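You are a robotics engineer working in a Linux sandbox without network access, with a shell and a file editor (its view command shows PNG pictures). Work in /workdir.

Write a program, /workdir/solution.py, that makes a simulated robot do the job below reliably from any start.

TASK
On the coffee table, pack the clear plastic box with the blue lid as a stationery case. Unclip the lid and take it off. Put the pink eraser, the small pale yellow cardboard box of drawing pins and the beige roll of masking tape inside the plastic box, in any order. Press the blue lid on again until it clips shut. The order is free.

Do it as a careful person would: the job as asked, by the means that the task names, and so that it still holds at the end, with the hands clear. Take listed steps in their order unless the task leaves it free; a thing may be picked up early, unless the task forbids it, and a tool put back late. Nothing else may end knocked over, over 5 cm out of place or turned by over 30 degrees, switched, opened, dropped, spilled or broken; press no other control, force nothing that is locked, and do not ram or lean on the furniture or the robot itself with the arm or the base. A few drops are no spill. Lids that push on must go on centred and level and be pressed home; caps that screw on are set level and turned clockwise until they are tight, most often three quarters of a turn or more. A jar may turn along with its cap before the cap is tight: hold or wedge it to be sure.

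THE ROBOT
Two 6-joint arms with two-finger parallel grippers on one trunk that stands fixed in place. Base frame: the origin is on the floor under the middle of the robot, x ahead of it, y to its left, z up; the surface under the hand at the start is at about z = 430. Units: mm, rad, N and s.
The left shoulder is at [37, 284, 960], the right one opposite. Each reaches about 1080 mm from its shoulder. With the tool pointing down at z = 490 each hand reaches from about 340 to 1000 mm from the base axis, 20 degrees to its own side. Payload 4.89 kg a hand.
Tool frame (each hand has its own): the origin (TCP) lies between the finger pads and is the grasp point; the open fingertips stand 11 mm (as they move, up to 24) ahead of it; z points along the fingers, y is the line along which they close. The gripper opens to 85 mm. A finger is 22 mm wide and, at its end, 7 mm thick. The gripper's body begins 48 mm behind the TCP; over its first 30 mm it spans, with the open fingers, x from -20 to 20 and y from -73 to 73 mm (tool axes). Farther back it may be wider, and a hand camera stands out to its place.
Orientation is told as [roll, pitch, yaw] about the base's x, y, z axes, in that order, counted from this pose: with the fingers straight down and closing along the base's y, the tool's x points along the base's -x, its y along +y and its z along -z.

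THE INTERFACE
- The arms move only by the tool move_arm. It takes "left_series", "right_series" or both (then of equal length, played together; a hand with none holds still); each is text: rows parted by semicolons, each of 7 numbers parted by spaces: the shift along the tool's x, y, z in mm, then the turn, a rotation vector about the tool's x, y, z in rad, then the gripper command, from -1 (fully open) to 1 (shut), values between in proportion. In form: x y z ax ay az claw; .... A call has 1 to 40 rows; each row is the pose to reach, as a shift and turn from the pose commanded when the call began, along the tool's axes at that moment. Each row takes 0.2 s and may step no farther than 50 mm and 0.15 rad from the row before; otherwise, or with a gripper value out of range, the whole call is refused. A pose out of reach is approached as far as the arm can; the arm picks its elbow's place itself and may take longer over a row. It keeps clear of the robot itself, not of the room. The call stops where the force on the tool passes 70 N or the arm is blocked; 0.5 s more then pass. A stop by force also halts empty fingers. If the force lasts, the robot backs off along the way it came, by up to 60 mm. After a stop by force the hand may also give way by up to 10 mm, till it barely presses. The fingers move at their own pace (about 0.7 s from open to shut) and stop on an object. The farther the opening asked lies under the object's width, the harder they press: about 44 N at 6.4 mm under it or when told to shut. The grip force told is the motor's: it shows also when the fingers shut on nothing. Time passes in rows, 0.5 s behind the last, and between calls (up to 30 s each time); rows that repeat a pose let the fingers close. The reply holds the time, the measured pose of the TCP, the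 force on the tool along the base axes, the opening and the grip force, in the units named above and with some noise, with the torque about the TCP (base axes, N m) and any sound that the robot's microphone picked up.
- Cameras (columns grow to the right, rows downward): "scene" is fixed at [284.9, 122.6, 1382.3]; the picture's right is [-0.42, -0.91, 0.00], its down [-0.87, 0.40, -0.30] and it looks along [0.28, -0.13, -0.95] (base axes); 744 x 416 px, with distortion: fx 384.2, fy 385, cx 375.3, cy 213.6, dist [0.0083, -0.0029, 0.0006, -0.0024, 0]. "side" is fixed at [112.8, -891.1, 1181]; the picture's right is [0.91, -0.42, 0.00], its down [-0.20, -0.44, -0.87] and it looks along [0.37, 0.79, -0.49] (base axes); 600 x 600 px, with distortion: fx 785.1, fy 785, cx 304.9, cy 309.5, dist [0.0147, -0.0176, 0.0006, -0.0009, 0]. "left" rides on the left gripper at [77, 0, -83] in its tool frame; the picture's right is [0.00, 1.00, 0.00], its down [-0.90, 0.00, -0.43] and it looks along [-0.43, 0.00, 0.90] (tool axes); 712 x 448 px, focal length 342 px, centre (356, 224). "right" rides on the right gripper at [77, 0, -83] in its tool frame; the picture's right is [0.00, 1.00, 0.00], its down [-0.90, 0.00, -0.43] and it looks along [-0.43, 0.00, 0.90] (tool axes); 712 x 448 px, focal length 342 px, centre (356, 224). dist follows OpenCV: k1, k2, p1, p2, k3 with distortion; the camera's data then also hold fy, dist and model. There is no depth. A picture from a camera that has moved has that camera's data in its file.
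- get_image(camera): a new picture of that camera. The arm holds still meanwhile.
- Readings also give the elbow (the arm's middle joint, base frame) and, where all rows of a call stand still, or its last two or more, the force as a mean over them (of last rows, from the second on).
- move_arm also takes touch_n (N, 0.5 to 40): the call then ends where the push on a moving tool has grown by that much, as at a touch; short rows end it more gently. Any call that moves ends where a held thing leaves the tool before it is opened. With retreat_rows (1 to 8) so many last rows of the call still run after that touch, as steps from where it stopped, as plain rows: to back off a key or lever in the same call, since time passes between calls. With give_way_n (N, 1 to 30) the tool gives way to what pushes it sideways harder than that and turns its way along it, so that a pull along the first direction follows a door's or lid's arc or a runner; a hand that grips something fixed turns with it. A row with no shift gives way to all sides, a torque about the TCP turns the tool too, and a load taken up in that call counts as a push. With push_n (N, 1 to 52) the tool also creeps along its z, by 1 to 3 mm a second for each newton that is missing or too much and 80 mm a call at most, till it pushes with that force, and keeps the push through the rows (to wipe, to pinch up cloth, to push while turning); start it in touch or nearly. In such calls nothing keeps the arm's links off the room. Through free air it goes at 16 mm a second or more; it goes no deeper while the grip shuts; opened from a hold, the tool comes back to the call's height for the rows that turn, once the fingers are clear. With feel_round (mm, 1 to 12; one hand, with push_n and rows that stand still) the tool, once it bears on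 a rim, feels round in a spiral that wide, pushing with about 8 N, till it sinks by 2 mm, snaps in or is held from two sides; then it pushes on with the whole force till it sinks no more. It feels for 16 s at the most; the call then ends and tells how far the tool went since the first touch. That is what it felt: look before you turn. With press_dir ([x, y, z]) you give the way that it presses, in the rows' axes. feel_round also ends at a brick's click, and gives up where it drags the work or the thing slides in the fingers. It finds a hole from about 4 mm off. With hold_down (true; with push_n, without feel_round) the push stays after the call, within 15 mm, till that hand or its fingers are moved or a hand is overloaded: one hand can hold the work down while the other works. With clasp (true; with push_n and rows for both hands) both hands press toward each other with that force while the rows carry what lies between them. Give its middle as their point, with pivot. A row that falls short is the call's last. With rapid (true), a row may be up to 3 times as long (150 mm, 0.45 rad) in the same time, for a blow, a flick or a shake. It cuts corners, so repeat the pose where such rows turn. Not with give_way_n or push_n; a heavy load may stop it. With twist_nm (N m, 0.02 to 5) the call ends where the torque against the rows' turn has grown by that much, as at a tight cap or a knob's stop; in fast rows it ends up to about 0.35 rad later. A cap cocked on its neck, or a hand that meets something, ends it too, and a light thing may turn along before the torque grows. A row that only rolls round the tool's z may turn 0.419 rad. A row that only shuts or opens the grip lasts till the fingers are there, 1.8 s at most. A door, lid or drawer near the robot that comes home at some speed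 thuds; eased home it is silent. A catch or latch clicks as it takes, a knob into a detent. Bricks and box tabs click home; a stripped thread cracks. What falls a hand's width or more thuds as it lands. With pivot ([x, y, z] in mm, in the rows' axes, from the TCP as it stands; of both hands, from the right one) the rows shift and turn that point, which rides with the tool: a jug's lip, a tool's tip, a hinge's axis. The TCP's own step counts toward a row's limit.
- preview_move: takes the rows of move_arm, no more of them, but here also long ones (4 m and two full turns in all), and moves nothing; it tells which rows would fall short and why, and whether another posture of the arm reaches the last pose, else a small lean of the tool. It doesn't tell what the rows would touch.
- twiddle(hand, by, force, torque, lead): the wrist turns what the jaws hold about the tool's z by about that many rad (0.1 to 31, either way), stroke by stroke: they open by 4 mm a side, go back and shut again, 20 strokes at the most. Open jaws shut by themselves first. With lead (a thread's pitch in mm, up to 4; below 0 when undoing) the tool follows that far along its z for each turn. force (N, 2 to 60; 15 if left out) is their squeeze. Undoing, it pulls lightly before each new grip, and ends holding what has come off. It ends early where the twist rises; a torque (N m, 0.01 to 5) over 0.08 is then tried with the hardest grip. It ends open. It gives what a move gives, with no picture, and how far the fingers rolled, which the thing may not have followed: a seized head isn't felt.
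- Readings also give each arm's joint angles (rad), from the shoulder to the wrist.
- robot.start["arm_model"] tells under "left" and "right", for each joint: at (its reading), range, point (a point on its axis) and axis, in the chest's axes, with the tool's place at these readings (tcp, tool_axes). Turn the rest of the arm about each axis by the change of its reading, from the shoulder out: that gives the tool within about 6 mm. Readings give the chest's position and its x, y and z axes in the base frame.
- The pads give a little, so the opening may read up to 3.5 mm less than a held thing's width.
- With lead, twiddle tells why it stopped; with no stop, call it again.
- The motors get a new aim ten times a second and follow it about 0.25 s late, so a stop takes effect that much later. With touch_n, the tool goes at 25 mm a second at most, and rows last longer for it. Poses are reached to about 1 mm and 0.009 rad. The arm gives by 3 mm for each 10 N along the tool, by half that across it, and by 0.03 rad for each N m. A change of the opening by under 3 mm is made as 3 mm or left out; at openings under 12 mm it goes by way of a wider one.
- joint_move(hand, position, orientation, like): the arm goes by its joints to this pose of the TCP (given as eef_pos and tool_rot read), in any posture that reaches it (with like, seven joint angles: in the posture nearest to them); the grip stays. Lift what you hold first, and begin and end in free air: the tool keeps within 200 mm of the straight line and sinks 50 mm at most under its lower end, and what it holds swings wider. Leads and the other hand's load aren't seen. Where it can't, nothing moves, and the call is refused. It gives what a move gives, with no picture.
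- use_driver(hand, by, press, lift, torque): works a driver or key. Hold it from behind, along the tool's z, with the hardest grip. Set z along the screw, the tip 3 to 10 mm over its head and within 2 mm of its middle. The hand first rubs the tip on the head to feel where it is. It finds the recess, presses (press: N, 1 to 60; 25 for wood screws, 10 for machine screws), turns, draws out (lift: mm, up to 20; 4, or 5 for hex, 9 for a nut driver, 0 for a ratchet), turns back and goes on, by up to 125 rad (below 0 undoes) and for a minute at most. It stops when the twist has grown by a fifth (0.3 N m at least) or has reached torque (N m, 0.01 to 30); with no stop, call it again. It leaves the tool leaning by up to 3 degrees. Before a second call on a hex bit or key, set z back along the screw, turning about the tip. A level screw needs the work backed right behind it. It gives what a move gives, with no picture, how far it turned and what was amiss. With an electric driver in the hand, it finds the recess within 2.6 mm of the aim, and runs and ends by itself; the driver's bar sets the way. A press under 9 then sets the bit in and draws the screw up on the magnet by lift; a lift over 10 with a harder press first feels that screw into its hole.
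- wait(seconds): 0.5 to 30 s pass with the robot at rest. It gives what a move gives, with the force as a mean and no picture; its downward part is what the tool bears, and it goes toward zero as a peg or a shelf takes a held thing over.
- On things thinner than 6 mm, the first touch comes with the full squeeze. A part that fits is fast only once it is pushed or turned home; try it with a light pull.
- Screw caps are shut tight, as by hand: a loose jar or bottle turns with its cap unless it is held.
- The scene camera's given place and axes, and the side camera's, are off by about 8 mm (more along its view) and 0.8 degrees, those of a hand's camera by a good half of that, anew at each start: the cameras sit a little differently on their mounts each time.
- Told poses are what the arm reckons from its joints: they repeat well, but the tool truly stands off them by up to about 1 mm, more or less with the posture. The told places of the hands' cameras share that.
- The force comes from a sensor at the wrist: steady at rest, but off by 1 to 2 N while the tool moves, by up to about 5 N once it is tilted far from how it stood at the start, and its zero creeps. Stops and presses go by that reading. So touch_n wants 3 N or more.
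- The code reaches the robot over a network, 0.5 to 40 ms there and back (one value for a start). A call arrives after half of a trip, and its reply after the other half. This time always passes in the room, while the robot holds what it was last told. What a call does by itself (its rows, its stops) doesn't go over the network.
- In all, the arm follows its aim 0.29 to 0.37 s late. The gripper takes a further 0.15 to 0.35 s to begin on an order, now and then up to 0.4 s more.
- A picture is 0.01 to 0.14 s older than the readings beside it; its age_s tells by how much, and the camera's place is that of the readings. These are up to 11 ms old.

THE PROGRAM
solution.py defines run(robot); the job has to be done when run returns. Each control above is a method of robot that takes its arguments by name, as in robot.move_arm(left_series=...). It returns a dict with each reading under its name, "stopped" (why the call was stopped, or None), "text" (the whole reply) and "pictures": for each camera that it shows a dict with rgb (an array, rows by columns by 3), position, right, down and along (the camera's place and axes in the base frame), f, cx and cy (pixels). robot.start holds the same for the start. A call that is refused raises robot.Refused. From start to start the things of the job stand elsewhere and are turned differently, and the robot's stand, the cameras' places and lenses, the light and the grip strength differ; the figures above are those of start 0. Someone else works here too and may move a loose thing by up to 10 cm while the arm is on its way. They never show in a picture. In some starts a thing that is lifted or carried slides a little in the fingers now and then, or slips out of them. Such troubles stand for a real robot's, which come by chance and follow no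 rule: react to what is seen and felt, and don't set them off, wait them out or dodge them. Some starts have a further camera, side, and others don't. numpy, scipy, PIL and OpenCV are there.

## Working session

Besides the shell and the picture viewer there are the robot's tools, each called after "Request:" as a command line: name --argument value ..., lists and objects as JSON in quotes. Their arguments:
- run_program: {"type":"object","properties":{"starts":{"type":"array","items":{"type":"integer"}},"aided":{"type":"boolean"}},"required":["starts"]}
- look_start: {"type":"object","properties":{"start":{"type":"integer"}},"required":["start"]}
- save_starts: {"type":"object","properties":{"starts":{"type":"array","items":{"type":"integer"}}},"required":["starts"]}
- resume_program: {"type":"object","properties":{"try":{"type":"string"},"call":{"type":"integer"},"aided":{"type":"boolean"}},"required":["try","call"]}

Start 0 reads:
time: 0.0
left_eef_pos: [623.2, 190.2, 779.1]
left_tool_rot: [0.0, 0.0, 0.0]
left_wrist_force: [0.0, 0.0, 0.0]
left_wrist_torque: [0.0, 0.0, 0.0]
left_finger_gap: 85.1
left_gripper_force: 0.1
left_joint angles: [0.166, 0.583, 0.0, 1.836, 2.417, 1.571, 0.166]
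left_elbow: [288.9, 375.1, 1315.1]
right_eef_pos: [693.6, -300.2, 725.0]
right_tool_rot: [0.0, 0.0, 0.0]
right_wrist_force: [0.0, 0.0, 0.0]
right_wrist_torque: [0.0, 0.0, 0.0]
right_finger_gap: 85.1
right_gripper_force: 0.0
right_joint angles: [-0.023, 0.74, 0.0, 1.73, 2.471, 1.571, -0.023]
right_elbow: [347.1, -419.1, 1273.9]
chest position: [0.1, 0.1, 959.9]
chest axes: [[1.0, 0.0002, 0.0], [-0.0002, 1.0, 0.0], [0.0, 0.0, 1.0]]
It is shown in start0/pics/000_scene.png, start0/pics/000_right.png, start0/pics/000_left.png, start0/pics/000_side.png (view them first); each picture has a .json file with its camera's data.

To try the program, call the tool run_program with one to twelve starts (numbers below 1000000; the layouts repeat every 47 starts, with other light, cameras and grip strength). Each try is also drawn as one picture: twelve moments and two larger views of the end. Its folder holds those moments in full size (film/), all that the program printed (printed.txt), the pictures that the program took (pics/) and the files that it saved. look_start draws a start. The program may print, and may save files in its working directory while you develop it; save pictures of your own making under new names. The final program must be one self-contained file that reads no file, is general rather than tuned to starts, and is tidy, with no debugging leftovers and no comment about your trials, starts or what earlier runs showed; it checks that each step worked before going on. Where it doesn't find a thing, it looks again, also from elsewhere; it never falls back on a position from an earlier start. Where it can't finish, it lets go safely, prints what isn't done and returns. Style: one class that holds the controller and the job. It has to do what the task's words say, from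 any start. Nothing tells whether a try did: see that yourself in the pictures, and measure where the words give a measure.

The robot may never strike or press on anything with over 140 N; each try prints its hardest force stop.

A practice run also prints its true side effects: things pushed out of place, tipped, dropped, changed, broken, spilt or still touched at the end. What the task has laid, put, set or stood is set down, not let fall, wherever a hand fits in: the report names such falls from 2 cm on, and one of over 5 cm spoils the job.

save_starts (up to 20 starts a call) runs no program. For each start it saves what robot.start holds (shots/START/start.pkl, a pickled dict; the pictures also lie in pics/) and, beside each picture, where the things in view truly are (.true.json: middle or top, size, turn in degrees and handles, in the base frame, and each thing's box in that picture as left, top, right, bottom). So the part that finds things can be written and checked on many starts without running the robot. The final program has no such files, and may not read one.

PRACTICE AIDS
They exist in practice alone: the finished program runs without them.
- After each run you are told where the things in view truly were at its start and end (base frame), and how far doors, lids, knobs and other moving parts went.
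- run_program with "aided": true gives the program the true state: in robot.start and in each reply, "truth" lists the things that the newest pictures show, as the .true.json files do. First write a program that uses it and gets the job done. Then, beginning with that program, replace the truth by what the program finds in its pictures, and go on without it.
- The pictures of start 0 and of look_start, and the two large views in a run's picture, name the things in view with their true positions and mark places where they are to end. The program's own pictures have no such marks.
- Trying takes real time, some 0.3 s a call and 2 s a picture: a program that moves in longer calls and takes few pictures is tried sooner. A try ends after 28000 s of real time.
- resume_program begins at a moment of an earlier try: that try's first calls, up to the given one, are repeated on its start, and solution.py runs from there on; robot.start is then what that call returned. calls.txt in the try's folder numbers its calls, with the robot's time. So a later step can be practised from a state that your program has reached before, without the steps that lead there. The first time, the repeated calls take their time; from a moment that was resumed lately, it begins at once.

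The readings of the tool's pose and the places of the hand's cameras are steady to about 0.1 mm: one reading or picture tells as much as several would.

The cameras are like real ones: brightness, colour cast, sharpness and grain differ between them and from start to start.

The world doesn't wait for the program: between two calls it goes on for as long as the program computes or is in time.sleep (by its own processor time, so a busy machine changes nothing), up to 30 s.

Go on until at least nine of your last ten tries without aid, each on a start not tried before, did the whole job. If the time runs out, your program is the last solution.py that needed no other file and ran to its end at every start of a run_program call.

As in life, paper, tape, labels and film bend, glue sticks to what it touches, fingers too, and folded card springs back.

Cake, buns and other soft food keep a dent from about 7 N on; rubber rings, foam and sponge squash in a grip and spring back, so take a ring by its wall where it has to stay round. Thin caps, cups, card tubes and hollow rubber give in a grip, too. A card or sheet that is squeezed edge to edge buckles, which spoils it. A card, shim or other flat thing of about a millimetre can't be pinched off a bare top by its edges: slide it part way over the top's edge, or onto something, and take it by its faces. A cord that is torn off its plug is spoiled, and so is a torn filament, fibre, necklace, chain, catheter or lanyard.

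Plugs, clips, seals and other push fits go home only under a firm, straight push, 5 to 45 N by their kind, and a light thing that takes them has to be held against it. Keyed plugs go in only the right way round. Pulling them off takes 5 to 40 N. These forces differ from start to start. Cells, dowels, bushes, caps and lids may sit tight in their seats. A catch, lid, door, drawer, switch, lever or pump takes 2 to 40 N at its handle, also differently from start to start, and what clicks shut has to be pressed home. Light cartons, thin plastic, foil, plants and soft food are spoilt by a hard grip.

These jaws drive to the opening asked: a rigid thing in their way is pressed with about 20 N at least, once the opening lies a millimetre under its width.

```bash
cd /workdir; ls -laR . | head -50; cat start0/pics/*.json; nproc; free -g; python3 -c "import cv2, scipy, numpy; print(cv2.__version__, scipy.__version__, numpy.__version__)"; python3 --version
```

```text
.:
total 16
drwxr-xr-x  4 agent agent 4096 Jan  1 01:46 .
drwxr-xr-x 22 root  root  4096 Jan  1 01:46 ..
drwxr-xr-x  2 agent agent 4096 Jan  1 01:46 pics
drwxr-xr-x  3 agent agent 4096 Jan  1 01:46 start0

./pics:
total 8
drwxr-xr-x 2 agent agent 4096 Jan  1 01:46 .
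drwxr-xr-x 4 agent agent 4096 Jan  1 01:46 ..

./start0:
total 12
drwxr-xr-x 3 agent agent 4096 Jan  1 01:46 .
drwxr-xr-x 4 agent agent 4096 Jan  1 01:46 ..
drwxr-xr-x 2 agent agent 4096 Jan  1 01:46 pics

./start0/pics:
total 1920
drwxr-xr-x 2 agent agent   4096 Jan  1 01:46 .
drwxr-xr-x 3 agent agent   4096 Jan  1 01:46 ..
-rw-r--r-- 1 agent agent    190 Jan  1  1970 000_left.json
-rw-r--r-- 1 agent agent 464991 Jan  1  1970 000_left.png
-rw-r--r-- 1 agent agent    189 Jan  1  1970 000_right.json
-rw-r--r-- 1 agent agent 442937 Jan  1  1970 000_right.png
-rw-r--r-- 1 agent agent    275 Jan  1  1970 000_scene.json
-rw-r--r-- 1 agent agent 519802 Jan  1  1970 000_scene.png
-rw-r--r-- 1 agent agent    276 Jan  1  1970 000_side.json
-rw-r--r-- 1 agent agent 507672 Jan  1  1970 000_side.png
{"position": [546.3, 190.6, 861.9], "right": [-0.0006, 1.0, 0.0009], "down": [0.9031, 0.0001, 0.4294], "along": [0.4294, 0.0011, -0.9031], "f": 342.0, "cx": 356.0, "cy": 224.0, "age_s": 0.1}{"position": [616.7, -300.1, 806.9], "right": [-0.0006, 1.0, 0.0009], "down": [0.9028, 0.0002, 0.43], "along": [0.43, 0.0011, -0.9028], "f": 342.0, "cx": 356.0, "cy": 224.0, "age_s": 0.106}{"position": [284.9, 122.6, 1382.3], "right": [-0.4152, -0.9097, 0.0], "down": [-0.8672, 0.3958, -0.3023], "along": [0.275, -0.1255, -0.9532], "f": 384.2, "cx": 375.3, "cy": 213.6, "fy": 385.0, "dist": [0.0083, -0.0029, 0.0006, -0.0024, 0], "model": "radial", "age_s": 0.096}{"position": [112.8, -891.1, 1181.0], "right": [0.9069, -0.4213, 0.0], "down": [-0.2047, -0.4406, -0.8741], "along": [0.3682, 0.7927, -0.4858], "f": 785.1, "cx": 304.9, "cy": 309.5, "fy": 785.0, "dist": [0.0147, -0.0176, 0.0006, -0.0009, 0], "model": "radial", "age_s": 0.098}2
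               total        used        free      shared  buff/cache   available
Mem:               3           0           3           0           0           3
Swap:              0           0           0
4.12.0 1.16.1 2.3.5
Python 3.13.15
```

View /workdir/start0/pics/000_scene.png

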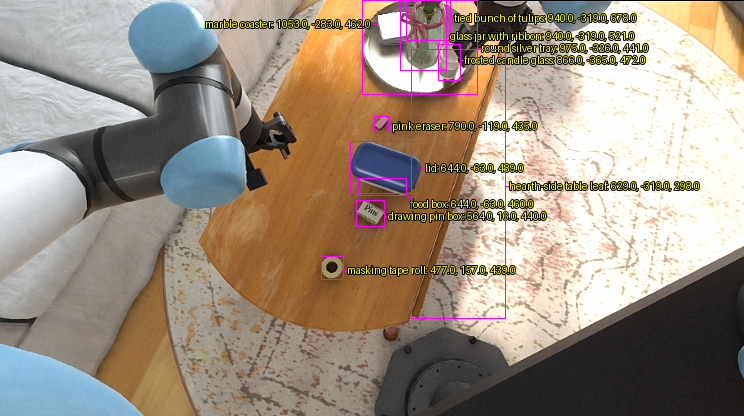

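View /workdir/start0/pics/000_right.png

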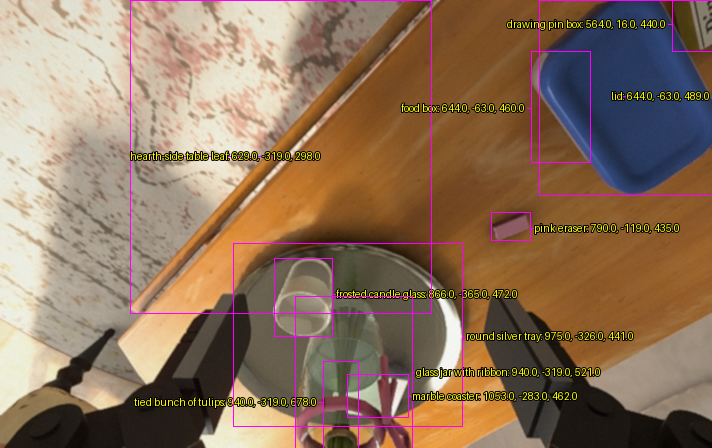

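View /workdir/start0/pics/000_left.png

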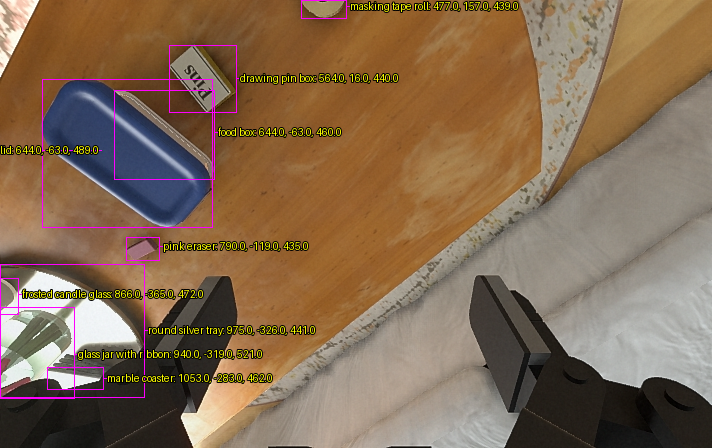

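View /workdir/start0/pics/000_side.png

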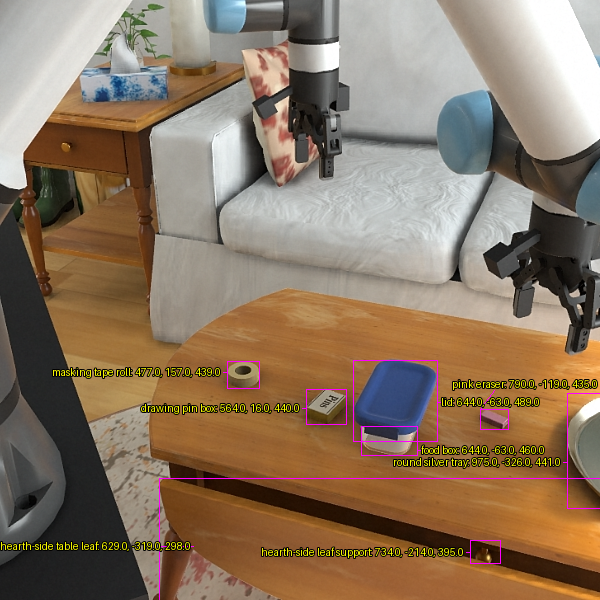

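Request:
save_starts --starts '[0,1,2,3,4,5,6,7,8,9,10,11,12,13,14,15,16,17,18,19]'

```text
shots/0: start.pkl, pics/000_scene.true.json, pics/000_right.true.json, pics/000_left.true.json, pics/000_side.true.json
shots/1: start.pkl, pics/000_scene.true.json, pics/000_right.true.json, pics/000_left.true.json, pics/000_side.true.json
shots/2: start.pkl, pics/000_scene.true.json, pics/000_right.true.json, pics/000_left.true.json, pics/000_side.true.json
shots/3: start.pkl, pics/000_scene.true.json, pics/000_right.true.json, pics/000_left.true.json, pics/000_side.true.json
shots/4: start.pkl, pics/000_scene.true.json, pics/000_right.true.json, pics/000_left.true.json, pics/000_side.true.json
shots/5: start.pkl, pics/000_scene.true.json, pics/000_right.true.json, pics/000_left.true.json, pics/000_side.true.json
shots/6: start.pkl, pics/000_scene.true.json, pics/000_right.true.json, pics/000_left.true.json, pics/000_side.true.json
shots/7: start.pkl, pics/000_scene.true.json, pics/000_right.true.json, pics/000_left.true.json, pics/000_side.true.json
shots/8: start.pkl, pics/000_scene.true.json, pics/000_right.true.json, pics/000_left.true.json, pics/000_side.true.json
shots/9: start.pkl, pics/000_scene.true.json, pics/000_right.true.json, pics/000_left.true.json, pics/000_side.true.json
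shots/10: start.pkl, pics/000_scene.true.json, pics/000_right.true.json, pics/000_left.true.json, pics/000_side.true.json
shots/11: start.pkl, pics/000_scene.true.json, pics/000_right.true.json, pics/000_left.true.json, pics/000_side.true.json
shots/12: start.pkl, pics/000_scene.true.json, pics/000_right.true.json, pics/000_left.true.json, pics/000_side.true.json
shots/13: start.pkl, pics/000_scene.true.json, pics/000_right.true.json, pics/000_left.true.json, pics/000_side.true.json
shots/14: start.pkl, pics/000_scene.true.json, pics/000_right.true.json, pics/000_left.true.json, pics/000_side.true.json
shots/15: start.pkl, pics/000_scene.true.json, pics/000_right.true.json, pics/000_left.true.json, pics/000_side.true.json
shots/16: start.pkl, pics/000_scene.true.json, pics/000_right.true.json, pics/000_left.true.json, pics/000_side.true.json
shots/17: start.pkl, pics/000_scene.true.json, pics/000_right.true.json, pics/000_left.true.json, pics/000_side.true.json
shots/18: start.pkl, pics/000_scene.true.json, pics/000_right.true.json, pics/000_left.true.json, pics/000_side.true.json
shots/19: start.pkl, pics/000_scene.true.json, pics/000_right.true.json, pics/000_left.true.json, pics/000_side.true.json
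```

Request:
save_starts --starts '[20,21,22,23,24,25,26,27,28,29,30,31,32,33,34,35,36,37,38,39]'

```text
shots/20: start.pkl, pics/000_scene.true.json, pics/000_right.true.json, pics/000_left.true.json, pics/000_side.true.json
shots/21: start.pkl, pics/000_scene.true.json, pics/000_right.true.json, pics/000_left.true.json, pics/000_side.true.json
shots/22: start.pkl, pics/000_scene.true.json, pics/000_right.true.json, pics/000_left.true.json, pics/000_side.true.json
shots/23: start.pkl, pics/000_scene.true.json, pics/000_right.true.json, pics/000_left.true.json, pics/000_side.true.json
shots/24: start.pkl, pics/000_scene.true.json, pics/000_right.true.json, pics/000_left.true.json, pics/000_side.true.json
shots/25: start.pkl, pics/000_scene.true.json, pics/000_right.true.json, pics/000_left.true.json, pics/000_side.true.json
shots/26: start.pkl, pics/000_scene.true.json, pics/000_right.true.json, pics/000_left.true.json, pics/000_side.true.json
shots/27: start.pkl, pics/000_scene.true.json, pics/000_right.true.json, pics/000_left.true.json, pics/000_side.true.json
shots/28: start.pkl, pics/000_scene.true.json, pics/000_right.true.json, pics/000_left.true.json, pics/000_side.true.json
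shots/29: start.pkl, pics/000_scene.true.json, pics/000_right.true.json, pics/000_left.true.json, pics/000_side.true.json
shots/30: start.pkl, pics/000_scene.true.json, pics/000_right.true.json, pics/000_left.true.json, pics/000_side.true.json
shots/31: start.pkl, pics/000_scene.true.json, pics/000_right.true.json, pics/000_left.true.json, pics/000_side.true.json
shots/32: start.pkl, pics/000_scene.true.json, pics/000_right.true.json, pics/000_left.true.json, pics/000_side.true.json
shots/33: start.pkl, pics/000_scene.true.json, pics/000_right.true.json, pics/000_left.true.json, pics/000_side.true.json
shots/34: start.pkl, pics/000_scene.true.json, pics/000_right.true.json, pics/000_left.true.json, pics/000_side.true.json
shots/35: start.pkl, pics/000_scene.true.json, pics/000_right.true.json, pics/000_left.true.json, pics/000_side.true.json
shots/36: start.pkl, pics/000_scene.true.json, pics/000_right.true.json, pics/000_left.true.json, pics/000_side.true.json
shots/37: start.pkl, pics/000_scene.true.json, pics/000_right.true.json, pics/000_left.true.json, pics/000_side.true.json
shots/38: start.pkl, pics/000_scene.true.json, pics/000_right.true.json, pics/000_left.true.json, pics/000_side.true.json
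shots/39: start.pkl, pics/000_scene.true.json, pics/000_right.true.json, pics/000_left.true.json, pics/000_side.true.json
```

```bash
cd /workdir; ls shots/0 shots/0/pics; cat shots/0/pics/000_scene.true.json; echo; cat shots/0/pics/000_side.true.json; python3 -c "
import pickle
d=pickle.load(open('shots/0/start.pkl','rb'))
for k,v in d.items():
    if k=='pictures':
        for c,p in v.items(): print(c,{a:(b if a!='rgb' else b.shape) for a,b in p.items()})
    else: print(k,repr(v))
"
```

```text
shots/0:
pics
start.pkl

shots/0/pics:
000_left.json
000_left.png
000_left.true.json
000_right.json
000_right.png
000_right.true.json
000_scene.json
000_scene.png
000_scene.true.json
000_side.json
000_side.png
000_side.true.json
{"time_s": 0.0, "things": [{"name": "food box", "centre": [644.0, -63.0, 460.0], "size": [162.0, 90.0, 61.0], "yaw": -135.0, "tilt": 0, "foot_top_z": [430.0, 491.0], "box": [358, 178, 406, 195]}, {"name": "pink eraser", "centre": [790.0, -119.0, 435.0], "size": [40.0, 20.0, 11.0], "yaw": 116.0, "tilt": 0, "foot_top_z": [430.0, 441.0], "box": [374, 116, 388, 131]}, {"name": "drawing pin box", "centre": [564.0, 16.0, 440.0], "size": [60.0, 40.0, 20.0], "yaw": -146.0, "tilt": 0, "foot_top_z": [430.0, 450.0], "box": [356, 200, 384, 226]}, {"name": "masking tape roll", "centre": [477.0, 157.0, 439.0], "size": [52.0, 52.0, 18.0], "yaw": -19.0, "tilt": 0, "foot_top_z": [430.0, 448.0], "box": [321, 256, 343, 279]}, {"name": "tied bunch of tulips", "centre": [940.0, -319.0, 678.0], "size": [230.0, 220.0, 481.0], "yaw": -135.0, "tilt": 0, "foot_top_z": [438.0, 919.0], "box": [406, 0, 450, 40]}, {"name": "frosted candle glass", "centre": [866.0, -365.0, 472.0], "size": [64.0, 62.0, 75.0], "yaw": -135.0, "tilt": 0, "foot_top_z": [434.0, 509.0], "box": [438, 44,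 460, 80]}, {"name": "glass jar with ribbon", "centre": [940.0, -319.0, 521.0], "size": [97.0, 98.0, 175.0], "yaw": -160.0, "tilt": 0, "foot_top_z": [434.0, 609.0], "box": [400, 0, 446, 70]}, {"name": "lid", "centre": [644.0, -63.0, 489.0], "size": [170.0, 98.0, 17.0], "yaw": -135.0, "tilt": 0, "foot_top_z": [481.0, 498.0], "box": [350, 141, 421, 193]}, {"name": "hearth-side leaf support", "centre": [734.0, -214.0, 395.0], "handles": [[658.0, -290.0, 358.0]], "moves": "slides", "axis": [-0.71, -0.71, 0.0], "now": 0.0, "shut_open": [0.0, 150.0]}, {"name": "round silver tray", "centre": [975.0, -326.0, 441.0], "size": [336.0, 328.0, 22.0], "yaw": -135.0, "tilt": 0, "foot_top_z": [430.0, 452.0], "box": [362, 0, 477, 94]}, {"name": "hearth-side table leaf", "centre": [629.0, -319.0, 298.0], "handles": [[629.0, -319.0, 196.0]], "moves": "turns", "axis": [-0.71, 0.71, 0.0], "pivot": [644.0, -304.0, 399.0], "now": -0.0, "shut_open": [0.0, 90.0], "box": [411, 49, 505, 318]}, {"name": "marble coaster", "centre": [1053.0, -283.0, 462.0], "size": [90.0, 90.0, 8.0], "yaw": -103.0, "tilt": 0, "foot_top_z": [458.0, 466.0], "box": [377, 11, 411, 41]}]}
{"time_s": 0.0, "things": [{"name": "food box", "centre": [644.0, -63.0, 460.0], "size": [162.0, 90.0, 61.0], "yaw": -135.0, "tilt": 0, "foot_top_z": [430.0, 491.0], "box": [361, 426, 417, 455]}, {"name": "pink eraser", "centre": [790.0, -119.0, 435.0], "size": [40.0, 20.0, 11.0], "yaw": 116.0, "tilt": 0, "foot_top_z": [430.0, 441.0], "box": [480, 409, 508, 429]}, {"name": "drawing pin box", "centre": [564.0, 16.0, 440.0], "size": [60.0, 40.0, 20.0], "yaw": -146.0, "tilt": 0, "foot_top_z": [430.0, 450.0], "box": [306, 389, 346, 424]}, {"name": "masking tape roll", "centre": [477.0, 157.0, 439.0], "size": [52.0, 52.0, 18.0], "yaw": -19.0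, "tilt": 0, "foot_top_z": [430.0, 448.0], "box": [227, 361, 259, 388]}, {"name": "tied bunch of tulips", "centre": [940.0, -319.0, 678.0], "size": [230.0, 220.0, 481.0], "yaw": -135.0, "tilt": 0, "foot_top_z": [438.0, 919.0]}, {"name": "frosted candle glass", "centre": [866.0, -365.0, 472.0], "size": [64.0, 62.0, 75.0], "yaw": -135.0, "tilt": 0, "foot_top_z": [434.0, 509.0]}, {"name": "glass jar with ribbon", "centre": [940.0, -319.0, 521.0], "size": [97.0, 98.0, 175.0], "yaw": -160.0, "tilt": 0, "foot_top_z": [434.0, 609.0]}, {"name": "lid", "centre": [644.0, -63.0, 489.0], "size": [170.0, 98.0, 17.0], "yaw": -135.0, "tilt": 0, "foot_top_z": [481.0, 498.0], "box": [353, 360, 437, 441]}, {"name": "hearth-side leaf support", "centre": [734.0, -214.0, 395.0], "handles": [[658.0, -290.0, 358.0]], "moves": "slides", "axis": [-0.71, -0.71, 0.0], "now": 0.0, "shut_open": [0.0, 150.0], "box": [470, 540, 500, 563]}, {"name": "round silver tray", "centre": [975.0, -326.0, 441.0], "size": [336.0, 328.0, 22.0], "yaw": -135.0, "tilt": 0, "foot_top_z": [430.0, 452.0], "box": [567, 393, 615, 508]}, {"name": "hearth-side table leaf", "centre": [629.0, -319.0, 298.0], "handles": [[629.0, -319.0, 196.0]], "moves": "turns", "axis": [-0.71, 0.71, 0.0], "pivot": [644.0, -304.0, 399.0], "now": -0.0, "shut_open": [0.0, 90.0], "box": [159, 478, 615, 620]}, {"name": "marble coaster", "centre": [1053.0, -283.0, 462.0], "size": [90.0, 90.0, 8.0], "yaw": -103.0, "tilt": 0, "foot_top_z": [458.0, 466.0]}]}stopped None
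text 'time: 0.0\nleft_eef_pos: [623.2, 190.2, 779.1]\nleft_tool_rot: [0.0, 0.0, 0.0]\nleft_wrist_force: [0.0, 0.0, 0.0]\nleft_wrist_torque: [0.0, 0.0, 0.0]\nleft_finger_gap: 85.1\nleft_gripper_force: 0.1\nleft_joint angles: [0.166, 0.583, 0.0, 1.836, 2.417, 1.571, 0.166]\nleft_elbow: [288.9, 375.1, 1315.1]\nright_eef_pos: [693.6, -300.2, 725.0]\nright_tool_rot: [0.0, 0.0, 0.0]\nright_wrist_force: [0.0, 0.0, 0.0]\nright_wrist_torque: [0.0, 0.0, 0.0]\nright_finger_gap: 85.1\nright_gripper_force: 0.0\nright_joint angles: [-0.023, 0.74, 0.0, 1.73, 2.471, 1.571, -0.023]\nright_elbow: [347.1, -419.1, 1273.9]\nchest position: [0.1, 0.1, 959.9]\nchest axes: [[1.0, 0.0002, 0.0], [-0.0002, 1.0, 0.0], [0.0, 0.0, 1.0]]'
time 0.0
left_eef_pos [623.2, 190.2, 779.1]
left_tool_rot [0.0, 0.0, 0.0]
left_wrist_force [0.0, 0.0, 0.0]
left_wrist_torque [0.0, 0.0, 0.0]
left_finger_gap 85.1
left_gripper_force 0.1
left_joint angles [0.166, 0.583, 0.0, 1.836, 2.417, 1.571, 0.166]
left_elbow [288.9, 375.1, 1315.1]
right_eef_pos [693.6, -300.2, 725.0]
right_tool_rot [0.0, 0.0, 0.0]
right_wrist_force [0.0, 0.0, 0.0]
right_wrist_torque [0.0, 0.0, 0.0]
right_finger_gap 85.1
right_gripper_force 0.0
right_joint angles [-0.023, 0.74, 0.0, 1.73, 2.471, 1.571, -0.023]
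right_elbow [347.1, -419.1, 1273.9]
chest position [0.1, 0.1, 959.9]
chest axes [[1.0, 0.0002, 0.0], [-0.0002, 1.0, 0.0], [0.0, 0.0, 1.0]]
scene {'position': array([ 284.9,  122.6, 1382.3]), 'right': array([-0.4152, -0.9097,  0.    ]), 'down': array([-0.8672,  0.3958, -0.3023]), 'along': array([ 0.275 , -0.1255, -0.9532]), 'f': 384.2, 'cx': 375.3, 'cy': 213.6, 'fy': 385.0, 'dist': array([ 0.0083, -0.0029,  0.0006, -0.0024,  0.    ]), 'model': 'radial', 'age_s': 0.096, 'rgb': (416, 744, 3)}
right {'position': array([ 616.7, -300.1,  806.9]), 'right': array([-6.e-04,  1.e+00,  9.e-04]), 'down': array([9.028e-01, 2.000e-04, 4.300e-01]), 'along': array([ 0.43  ,  0.0011, -0.9028]), 'f': 342.0, 'cx': 356.0, 'cy': 224.0, 'age_s': 0.106, 'rgb': (448, 712, 3)}
left {'position': array([546.3, 190.6, 861.9]), 'right': array([-6.e-04,  1.e+00,  9.e-04]), 'down': array([9.031e-01, 1.000e-04, 4.294e-01]), 'along': array([ 0.4294,  0.0011, -0.9031]), 'f': 342.0, 'cx': 356.0, 'cy': 224.0, 'age_s': 0.1, 'rgb': (448, 712, 3)}
side {'position': array([ 112.8, -891.1, 1181. ]), 'right': array([ 0.9069, -0.4213,  0.    ]), 'down': array([-0.2047, -0.4406, -0.8741]), 'along': array([ 0.3682,  0.7927, -0.4858]), 'f': 785.1, 'cx': 304.9, 'cy': 309.5, 'fy': 785.0, 'dist': array([ 0.0147, -0.0176,  0.0006, -0.0009,  0.    ]), 'model': 'radial', 'age_s': 0.098, 'rgb': (600, 600, 3)}
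arm_model {'left': {'at': [0.16546, 0.58277, 0.0, 1.83521, 2.41815, 1.57062, 0.16528], 'range': [[-2.96706, 2.96706], [-1.65806, 1.95477], [0.0, 0.0], [0.03491, 2.86234], [-1.15192, 4.76475], [-2.96706, 2.96706], [-3.05433, 3.05433]], 'point': [[60.0, 420.0, 0.0], [37.3, 283.9, 0.0], [37.3, 283.9, 0.0], [289.6, 374.6, 354.8], [545.5, 331.8, 61.0], [524.6, 206.6, 61.0], [623.3, 190.1, -39.0]], 'axis': [[0.0, 0.0, -1.0], [0.1647, 0.9864, 0.0], [0.0, 0.0, 0.0], [0.1647, 0.9864, 0.0], [-0.1647, -0.9864, 0.0], [0.9864, -0.1647, 0.0001], [0.0, 0.0003, 1.0]], 'slides': [False, False, False, False, False, False, False], 'tcp': [623.3, 190.1, -181.0], 'tool_axes': [[-1.0, 0.0001, 0.0], [0.0001, 1.0, -0.0003], [0.0, -0.0003, -1.0]]}, 'right': {'at': [-0.02286, 0.73967, 0.0, 1.73032, 2.47051, 1.57115, -0.02234], 'range': [[-2.96706, 2.96706], [-1.65806, 1.95477], [0.0, 0.0], [0.03491, 2.86234], [-1.15192, 4.76475], [-2.96706, 2.96706], [-3.05433, 3.05433]], 'point': [[60.0, -420.0, 0.0], [63.1, -282.0, 0.0], [63.1, -282.0, 0.0], [346.6, -419.5, 313.9], [590.4, -425.1, 7.0], [593.3, -298.1, 7.0], [693.4, -300.4, -92.9]], 'axis': [[0.0, 0.0, 1.0], [0.0228, 0.9997, 0.0], [0.0, 0.0, 0.0], [0.0228, 0.9997, 0.0], [-0.0228, -0.9997, 0.0], [-0.9997, 0.0228, -0.0006], [0.0006, -0.0003, -1.0]], 'slides': [False, False, False, False, False, False, False], 'tcp': [693.4, -300.5, -234.9], 'tool_axes': [[-1.0, 0.0004, -0.0006], [0.0004, 1.0, -0.0003], [0.0006, -0.0003, -1.0]]}}
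```

Request:
save_starts --starts '[40,41,42,43,44,45,46,47,48,49,50,51,52,53,54,55,56,57,58,59]'

```text
shots/40: start.pkl, pics/000_scene.true.json, pics/000_right.true.json, pics/000_left.true.json, pics/000_side.true.json
shots/41: start.pkl, pics/000_scene.true.json, pics/000_right.true.json, pics/000_left.true.json, pics/000_side.true.json
shots/42: start.pkl, pics/000_scene.true.json, pics/000_right.true.json, pics/000_left.true.json, pics/000_side.true.json
shots/43: start.pkl, pics/000_scene.true.json, pics/000_right.true.json, pics/000_left.true.json, pics/000_side.true.json
shots/44: start.pkl, pics/000_scene.true.json, pics/000_right.true.json, pics/000_left.true.json, pics/000_side.true.json
shots/45: start.pkl, pics/000_scene.true.json, pics/000_right.true.json, pics/000_left.true.json, pics/000_side.true.json
shots/46: start.pkl, pics/000_scene.true.json, pics/000_right.true.json, pics/000_left.true.json, pics/000_side.true.json
shots/47: start.pkl, pics/000_scene.true.json, pics/000_right.true.json, pics/000_left.true.json, pics/000_side.true.json
shots/48: start.pkl, pics/000_scene.true.json, pics/000_right.true.json, pics/000_left.true.json, pics/000_side.true.json
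shots/49: start.pkl, pics/000_scene.true.json, pics/000_right.true.json, pics/000_left.true.json, pics/000_side.true.json
shots/50: start.pkl, pics/000_scene.true.json, pics/000_right.true.json, pics/000_left.true.json, pics/000_side.true.json
shots/51: start.pkl, pics/000_scene.true.json, pics/000_right.true.json, pics/000_left.true.json, pics/000_side.true.json
shots/52: start.pkl, pics/000_scene.true.json, pics/000_right.true.json, pics/000_left.true.json, pics/000_side.true.json
shots/53: start.pkl, pics/000_scene.true.json, pics/000_right.true.json, pics/000_left.true.json, pics/000_side.true.json
shots/54: start.pkl, pics/000_scene.true.json, pics/000_right.true.json, pics/000_left.true.json, pics/000_side.true.json
shots/55: start.pkl, pics/000_scene.true.json, pics/000_right.true.json, pics/000_left.true.json, pics/000_side.true.json
shots/56: start.pkl, pics/000_scene.true.json, pics/000_right.true.json, pics/000_left.true.json, pics/000_side.true.json
shots/57: start.pkl, pics/000_scene.true.json, pics/000_right.true.json, pics/000_left.true.json, pics/000_side.true.json
shots/58: start.pkl, pics/000_scene.true.json, pics/000_right.true.json, pics/000_left.true.json, pics/000_side.true.json
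shots/59: start.pkl, pics/000_scene.true.json, pics/000_right.true.json, pics/000_left.true.json, pics/000_side.true.json
```

```bash
cd /workdir; cat > tab.py <<'E'
import json,pickle,glob,os,numpy as np
for s in range(60):
    d=pickle.load(open(f'shots/{s}/start.pkl','rb'))
    th={}
    for f in glob.glob(f'shots/{s}/pics/*.true.json'):
        for t in json.load(open(f))['things']: th[t['name']]=t
    def g(n):
        t=th.get(n)
        return 'none' if not t else '%4d %4d %3d y%4d %s'%(*t['centre'],t['yaw'],'x'.join('%d'%v for v in t['size']))
    print(s,'|',g('food box'),'|',g('lid')[-10:],'|',g('pink eraser'),'|',g('drawing pin box'),'|',g('masking tape roll'),'|',g('round silver tray')[:20],'|',list(d['pictures']).count('side'))
E
python3 tab.py
```

```text
0 |  644  -63 460 y-135 162x90x61 |  170x98x17 |  790 -119 435 y 116 40x20x11 |  564   16 440 y-146 60x40x20 |  477  157 439 y -19 52x52x18 |  975 -326 441 y-135  | 1
1 |  662  -40 460 y-180 162x90x61 |  170x98x17 |  578   50 435 y -42 40x20x11 |  459 -113 440 y  -7 60x40x20 |  809  115 439 y 156 52x52x18 | none | 1
2 |  622  -85 460 y-135 162x90x61 |  170x98x17 |  723 -165 435 y 127 40x20x11 |  458  -90 440 y  -7 60x40x20 |  569  257 439 y -30 52x52x18 |  953 -348 441 y-135  | 1
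3 |  806  -82 460 y-135 162x90x61 |  170x98x17 |  646 -153 435 y 128 40x20x11 |  707 -249 440 y  97 60x40x20 |  681  173 439 y -45 52x52x18 | none | 1
4 |  643    7 460 y-135 162x90x61 |  170x98x17 |  833 -100 435 y 119 40x20x11 |  535   58 440 y -46 60x40x20 |  460  117 439 y 144 52x52x18 | none | 1
5 |  821  -97 460 y-135 162x90x61 |  170x98x17 |  950 -240 435 y-165 40x20x11 |  660 -178 440 y-171 60x40x20 |  894  154 439 y-100 52x52x18 | none | 1Traceback (most recent call last):
  File "/workdir/tab.py", line 10, in <module>
    print(s,'|',g('food box'),'|',g('lid')[-10:],'|',g('pink eraser'),'|',g('drawing pin box'),'|',g('masking tape roll'),'|',g('round silver tray')[:20],'|',list(d['pictures']).count('side'))
                ~^^^^^^^^^^^^
  File "/workdir/tab.py", line 9, in g
    return 'none' if not t else '%4d %4d %3d y%4d %s'%(*t['centre'],t['yaw'],'x'.join('%d'%v for v in t['size']))
                                                        ~^^^^^^^^^^
KeyError: 'centre'
```

```bash
cd /workdir; cat > tab.py <<'E'
import json,pickle,glob,os,numpy as np
names=set()
for s in range(60):
    d=pickle.load(open(f'shots/{s}/start.pkl','rb'))
    th={}
    for f in glob.glob(f'shots/{s}/pics/*.true.json'):
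        for t in json.load(open(f))['things']:
            if 'centre' in t: th[t['name']]=t
            else: print('   ',t)
    names|=set(th)
    def g(n):
        t=th.get(n)
        return 'none' if not t else '%4d %4d %3d y%4d %s'%(*t['centre'],t['yaw'],'x'.join('%d'%v for v in t['size']))
    print(s,'|',g('food box'),'|',g('lid')[-10:],'|',g('pink eraser'),'|',g('drawing pin box'),'|',g('masking tape roll'),'|',g('round silver tray')[:20],'|',list(d['pictures']).count('side'))
print(names)
E
python3 tab.py
```

```text
0 |  644  -63 460 y-135 162x90x61 |  170x98x17 |  790 -119 435 y 116 40x20x11 |  564   16 440 y-146 60x40x20 |  477  157 439 y -19 52x52x18 |  975 -326 441 y-135  | 1
1 |  662  -40 460 y-180 162x90x61 |  170x98x17 |  578   50 435 y -42 40x20x11 |  459 -113 440 y  -7 60x40x20 |  809  115 439 y 156 52x52x18 | none | 1
2 |  622  -85 460 y-135 162x90x61 |  170x98x17 |  723 -165 435 y 127 40x20x11 |  458  -90 440 y  -7 60x40x20 |  569  257 439 y -30 52x52x18 |  953 -348 441 y-135  | 1
3 |  806  -82 460 y-135 162x90x61 |  170x98x17 |  646 -153 435 y 128 40x20x11 |  707 -249 440 y  97 60x40x20 |  681  173 439 y -45 52x52x18 | none | 1
4 |  643    7 460 y-135 162x90x61 |  170x98x17 |  833 -100 435 y 119 40x20x11 |  535   58 440 y -46 60x40x20 |  460  117 439 y 144 52x52x18 | none | 1
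5 |  821  -97 460 y-135 162x90x61 |  170x98x17 |  950 -240 435 y-165 40x20x11 |  660 -178 440 y-171 60x40x20 |  894  154 439 y-100 52x52x18 | none | 1
    {'name': 'food box', 'top': [774.0, 21.0, 434.0], 'size': [130.0, 58.0], 'yaw': -135.0}
    {'name': 'food box', 'top': [774.0, 21.0, 434.0], 'size': [130.0, 58.0], 'yaw': -135.0}
    {'name': 'food box', 'top': [774.0, 21.0, 434.0], 'size': [130.0, 58.0], 'yaw': -135.0}
    {'name': 'food box', 'top': [774.0, 21.0, 434.0], 'size': [130.0, 58.0], 'yaw': -135.0}
6 |  774   21 460 y-135 162x90x61 |  170x98x17 |  664 -187 435 y -42 40x20x11 |  767  189 440 y -55 60x40x20 |  848  287 439 y-129 52x52x18 | none | 1
7 |  706  -71 460 y-135 162x90x61 |  170x98x17 |  858 -116 435 y  97 40x20x11 |  482    1 440 y 109 60x40x20 |  750  148 439 y  53 52x52x18 | none | 1
8 |  863  -68 460 y-135 162x90x61 |  170x98x17 |  858 -368 435 y  93 40x20x11 |  723 -227 440 y -39 60x40x20 |  636  260 439 y 148 52x52x18 | none | 1
9 |  904   33 460 y-135 162x90x61 | none |  772 -187 435 y -65 40x20x11 |  774   35 440 y-135 60x40x20 |  729  153 439 y-103 52x52x18 | none | 1
10 |  714   81 460 y-135 162x90x61 |  170x98x17 |  646  -24 435 y-157 40x20x11 |  554   14 440 y-113 60x40x20 |  620  131 439 y -31 52x52x18 | none | 1
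11 |  786    8 460 y-135 162x90x61 |  170x98x17 |  689 -208 435 y-147 40x20x11 |  709   94 440 y  -6 60x40x20 |  777  329 439 y  29 52x52x18 | none | 1
12 |  588  136 460 y-135 162x90x61 |  170x98x17 |  696   59 435 y  21 40x20x11 |  498   31 440 y-136 60x40x20 |  474  304 439 y-135 52x52x18 | none | 1
13 |  779  -55 460 y-135 162x90x61 |  170x98x17 |  866 -272 435 y  58 40x20x11 |  391  -25 440 y 120 60x40x20 |  506   87 439 y 137 52x52x18 | none | 1
14 |  683   41 460 y-135 162x90x61 |  170x98x17 |  615  -88 435 y  41 40x20x11 |  578  129 440 y -60 60x40x20 |  777  264 439 y  96 52x52x18 | none | 1
15 |  693   31 460 y-135 162x90x61 |  170x98x17 |  716 -314 435 y -20 40x20x11 |  388  -18 440 y-149 60x40x20 |  779  202 439 y  54 52x52x18 | none | 1
16 |  642   82 460 y-135 162x90x61 |  170x98x17 |  724  -80 435 y -80 40x20x11 |  480  -87 440 y 142 60x40x20 |  719  253 439 y  50 52x52x18 |  973 -181 441 y-135  | 1
17 |  653   71 460 y-135 162x90x61 |  170x98x17 |  578 -103 435 y  79 40x20x11 |  483  110 440 y 139 60x40x20 |  578  153 439 y-168 52x52x18 | none | 1
18 |  757   49 460 y-135 162x90x61 |  170x98x17 |  890  -43 435 y 162 40x20x11 |  617  204 440 y  48 60x40x20 |  518  194 439 y -34 52x52x18 | none | 1
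19 |  742  -18 460 y-135 162x90x61 |  170x98x17 |  716 -248 435 y-179 40x20x11 |  548   59 440 y  57 60x40x20 |  668  361 439 y  79 52x52x18 | none | 1
20 |  689   35 460 y-135 162x90x61 |  170x98x17 |  761 -345 435 y 175 40x20x11 |  442  104 440 y-139 60x40x20 |  734  233 439 y  72 52x52x18 | none | 1
21 |  644   80 460 y-135 162x90x61 |  170x98x17 |  481  -68 435 y  46 40x20x11 |  416   97 440 y  84 60x40x20 |  526  154 439 y -13 52x52x18 | none | 1
22 |  648   76 460 y-135 162x90x61 |  170x98x17 |  837  -10 435 y  83 40x20x11 |  515  -47 440 y-124 60x40x20 |  690  357 439 y -34 52x52x18 | none | 1
23 |  691  104 460 y-135 162x90x61 |  170x98x17 |  678 -248 435 y  30 40x20x11 |  460   45 440 y -83 60x40x20 |  673  259 439 y -55 52x52x18 | none | 1
24 |  742   35 460 y-135 162x90x61 |  170x98x17 |  671 -101 435 y  30 40x20x11 |  532   84 440 y -74 60x40x20 |  623  -25 439 y-151 52x52x18 | none | 1
25 |  692   33 460 y-135 162x90x61 |  170x98x17 |  587  -81 435 y -25 40x20x11 |  503  -38 440 y 167 60x40x20 |  699  283 439 y  72 52x52x18 | none | 1
26 |  680  -27 460 y-135 162x90x61 |  170x98x17 |  767 -238 435 y 144 40x20x11 |  584   17 440 y  57 60x40x20 |  604  197 439 y  97 52x52x18 | none | 1
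27 |  663   61 460 y-135 162x90x61 |  170x98x17 |  566  -29 435 y  82 40x20x11 |  496  115 440 y  37 60x40x20 |  404   35 439 y  37 52x52x18 | none | 1
28 |  729  -49 460 y-135 162x90x61 |  170x98x17 |  771 -191 435 y -16 40x20x11 |  711   96 440 y  20 60x40x20 |  533  164 439 y  -9 52x52x18 | none | 1
29 |  620  175 460 y-135 162x90x61 |  170x98x17 |  648   83 435 y 142 40x20x11 |  521   70 440 y 148 60x40x20 |  539  268 439 y-138 52x52x18 |  951  -88 441 y-135  | 1
30 |  787   80 460 y-135 162x90x61 |  170x98x17 |  919  -15 435 y 110 40x20x11 |  384   18 440 y-167 60x40x20 |  779  290 439 y -86 52x52x18 | none | 1
31 |  670   54 460 y-135 162x90x61 |  170x98x17 |  738 -127 435 y 154 40x20x11 |  544  -15 440 y 129 60x40x20 |  798  240 439 y -30 52x52x18 | 1001 -209 441 y-135  | 1
32 |  742  -35 460 y-135 162x90x61 |  170x98x17 |  735 -411 435 y -43 40x20x11 |  680 -165 440 y-100 60x40x20 |  803  166 439 y-126 52x52x18 | none | 1
33 |  808  -13 460 y-135 162x90x61 |  170x98x17 |  888 -206 435 y-132 40x20x11 |  639  233 440 y -75 60x40x20 |  539   75 439 y-119 52x52x18 | none | 1
34 |  705  -38 460 y -90 162x90x61 |  170x98x17 |  730 -175 435 y 122 40x20x11 |  539   47 440 y-160 60x40x20 |  587  176 439 y -82 52x52x18 | none | 1
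35 |  668 -110 460 y-135 162x90x61 |  170x98x17 |  803 -276 435 y -78 40x20x11 |  457   -9 440 y-157 60x40x20 |  700  177 439 y-109 52x52x18 | none | 1
36 |  915 -120 460 y-135 162x90x61 | none |  890 -329 435 y 167 40x20x11 |  830  -54 440 y-167 60x40x20 |  733  114 439 y-148 52x52x18 | none | 1
37 |  811  -87 460 y-135 162x90x61 |  170x98x17 |  815 -334 435 y-100 40x20x11 |  810 -210 440 y  57 60x40x20 |  795  251 439 y-110 52x52x18 | none | 1
38 |  656   68 460 y-135 162x90x61 |  170x98x17 |  775  -54 435 y -18 40x20x11 |  411   16 440 y 140 60x40x20 |  768  246 439 y 166 52x52x18 | none | 1
39 |  688  -90 460 y-135 162x90x61 |  170x98x17 |  825 -164 435 y-142 40x20x11 |  542 -112 440 y -41 60x40x20 |  412   38 439 y -46 52x52x18 | 1019 -353 441 y-135  | 1
40 |  618  106 460 y-135 162x90x61 |  170x98x17 |  668 -114 435 y -31 40x20x11 |  439  -15 440 y 140 60x40x20 |  663  247 439 y  65 52x52x18 |  949 -157 441 y-135  | 1
41 |  793   15 460 y-135 162x90x61 |  170x98x17 |  926 -100 435 y  82 40x20x11 |  386  -40 440 y  -7 60x40x20 |  515  113 439 y -54 52x52x18 | none | 1
42 |  714   81 460 y-135 162x90x61 |  170x98x17 |  600  -61 435 y-104 40x20x11 |  505   76 440 y -19 60x40x20 |  718  335 439 y  83 52x52x18 | 1045 -182 441 y-135  | 1
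43 |  616  108 460 y-135 162x90x61 |  170x98x17 |  520 -114 435 y  -7 40x20x11 |  338   33 440 y  63 60x40x20 |  494   57 439 y-137 52x52x18 | none | 1
44 |  741   54 460 y-135 162x90x61 |  170x98x17 |  723  -94 435 y-133 40x20x11 |  508  -41 440 y-165 60x40x20 |  810  170 439 y 145 52x52x18 | none | 1
45 |  655   69 460 y-135 162x90x61 |  170x98x17 |  559  -77 435 y  38 40x20x11 |  515   81 440 y-143 60x40x20 |  386   69 439 y  76 52x52x18 | none | 1
46 |  609  185 460 y-135 162x90x61 |  170x98x17 |  762 -196 435 y  77 40x20x11 |  416   80 440 y -12 60x40x20 |  683  375 439 y -97 52x52x18 |  940  -78 441 y-135  | 1
47 |  644  -63 460 y-135 162x90x61 |  170x98x17 |  790 -120 435 y 116 40x20x11 |  564   16 440 y-146 60x40x20 |  477  157 439 y -19 52x52x18 | none | 1
48 |  662  -40 460 y 180 162x90x61 |  170x98x17 |  578   50 435 y -42 40x20x11 |  459 -113 440 y  -7 60x40x20 |  809  115 439 y 156 52x52x18 |  710 -460 441 y 180  | 1
49 |  622  -85 460 y-135 162x90x61 |  170x98x17 |  723 -165 435 y 127 40x20x11 |  458  -90 440 y  -7 60x40x20 |  569  257 439 y -30 52x52x18 | none | 1
50 |  806  -82 460 y-135 162x90x61 |  170x98x17 |  646 -153 435 y 128 40x20x11 |  707 -249 440 y  97 60x40x20 |  681  173 439 y -45 52x52x18 | none | 1
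51 |  643    7 460 y-135 162x90x61 |  170x98x17 |  833 -100 435 y 119 40x20x11 |  535   58 440 y -46 60x40x20 |  460  117 439 y 144 52x52x18 | none | 1
52 |  821  -97 460 y-135 162x90x61 |  170x98x17 |  950 -240 435 y-165 40x20x11 |  660 -178 440 y-171 60x40x20 |  894  154 439 y-100 52x52x18 | none | 1
53 |  774   21 460 y-135 162x90x61 |  170x98x17 |  664 -187 435 y -42 40x20x11 |  767  189 440 y -55 60x40x20 |  848  287 439 y-129 52x52x18 | none | 1
54 |  706  -71 460 y-135 162x90x61 |  170x98x17 |  858 -116 435 y  97 40x20x11 |  482    1 440 y 109 60x40x20 |  750  148 439 y  53 52x52x18 | none | 1
55 |  863  -68 460 y-135 162x90x61 |  170x98x17 |  858 -368 435 y  93 40x20x11 |  723 -227 440 y -39 60x40x20 |  636  260 439 y 148 52x52x18 | none | 1
    {'name': 'food box', 'top': [904.0, 33.0, 434.0], 'size': [130.0, 58.0], 'yaw': -135.0}
    {'name': 'food box', 'top': [904.0, 33.0, 434.0], 'size': [130.0, 58.0], 'yaw': -135.0}
    {'name': 'food box', 'top': [904.0, 33.0, 434.0], 'size': [130.0, 58.0], 'yaw': -135.0}
    {'name': 'food box', 'top': [904.0, 33.0, 434.0], 'size': [130.0, 58.0], 'yaw': -135.0}
56 |  904   33 460 y-135 162x90x61 | none |  772 -187 435 y -65 40x20x11 |  774   35 440 y-135 60x40x20 |  729  154 439 y-103 52x52x18 | none | 1
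57 |  714   81 460 y-135 162x90x61 |  170x98x17 |  646  -24 435 y-157 40x20x11 |  554   14 440 y-113 60x40x20 |  620  131 439 y -31 52x52x18 | none | 1
58 |  786    9 460 y-135 162x90x61 |  170x98x17 |  689 -208 435 y-147 40x20x11 |  709   94 440 y  -6 60x40x20 |  777  329 439 y  29 52x52x18 | none | 1
59 |  588  136 460 y-135 162x90x61 |  170x98x17 |  696   59 435 y  21 40x20x11 |  498   31 440 y-136 60x40x20 |  474  304 439 y-135 52x52x18 |  919 -127 441 y-135  | 1
{'round silver tray', 'sofa-side leaf support', 'glass jar with ribbon', 'tied bunch of tulips', 'hearth-side leaf support', 'hearth-side table leaf', 'pink eraser', 'frosted candle glass', 'marble coaster', 'drawing pin box', 'masking tape roll', 'food box', 'lid'}
```

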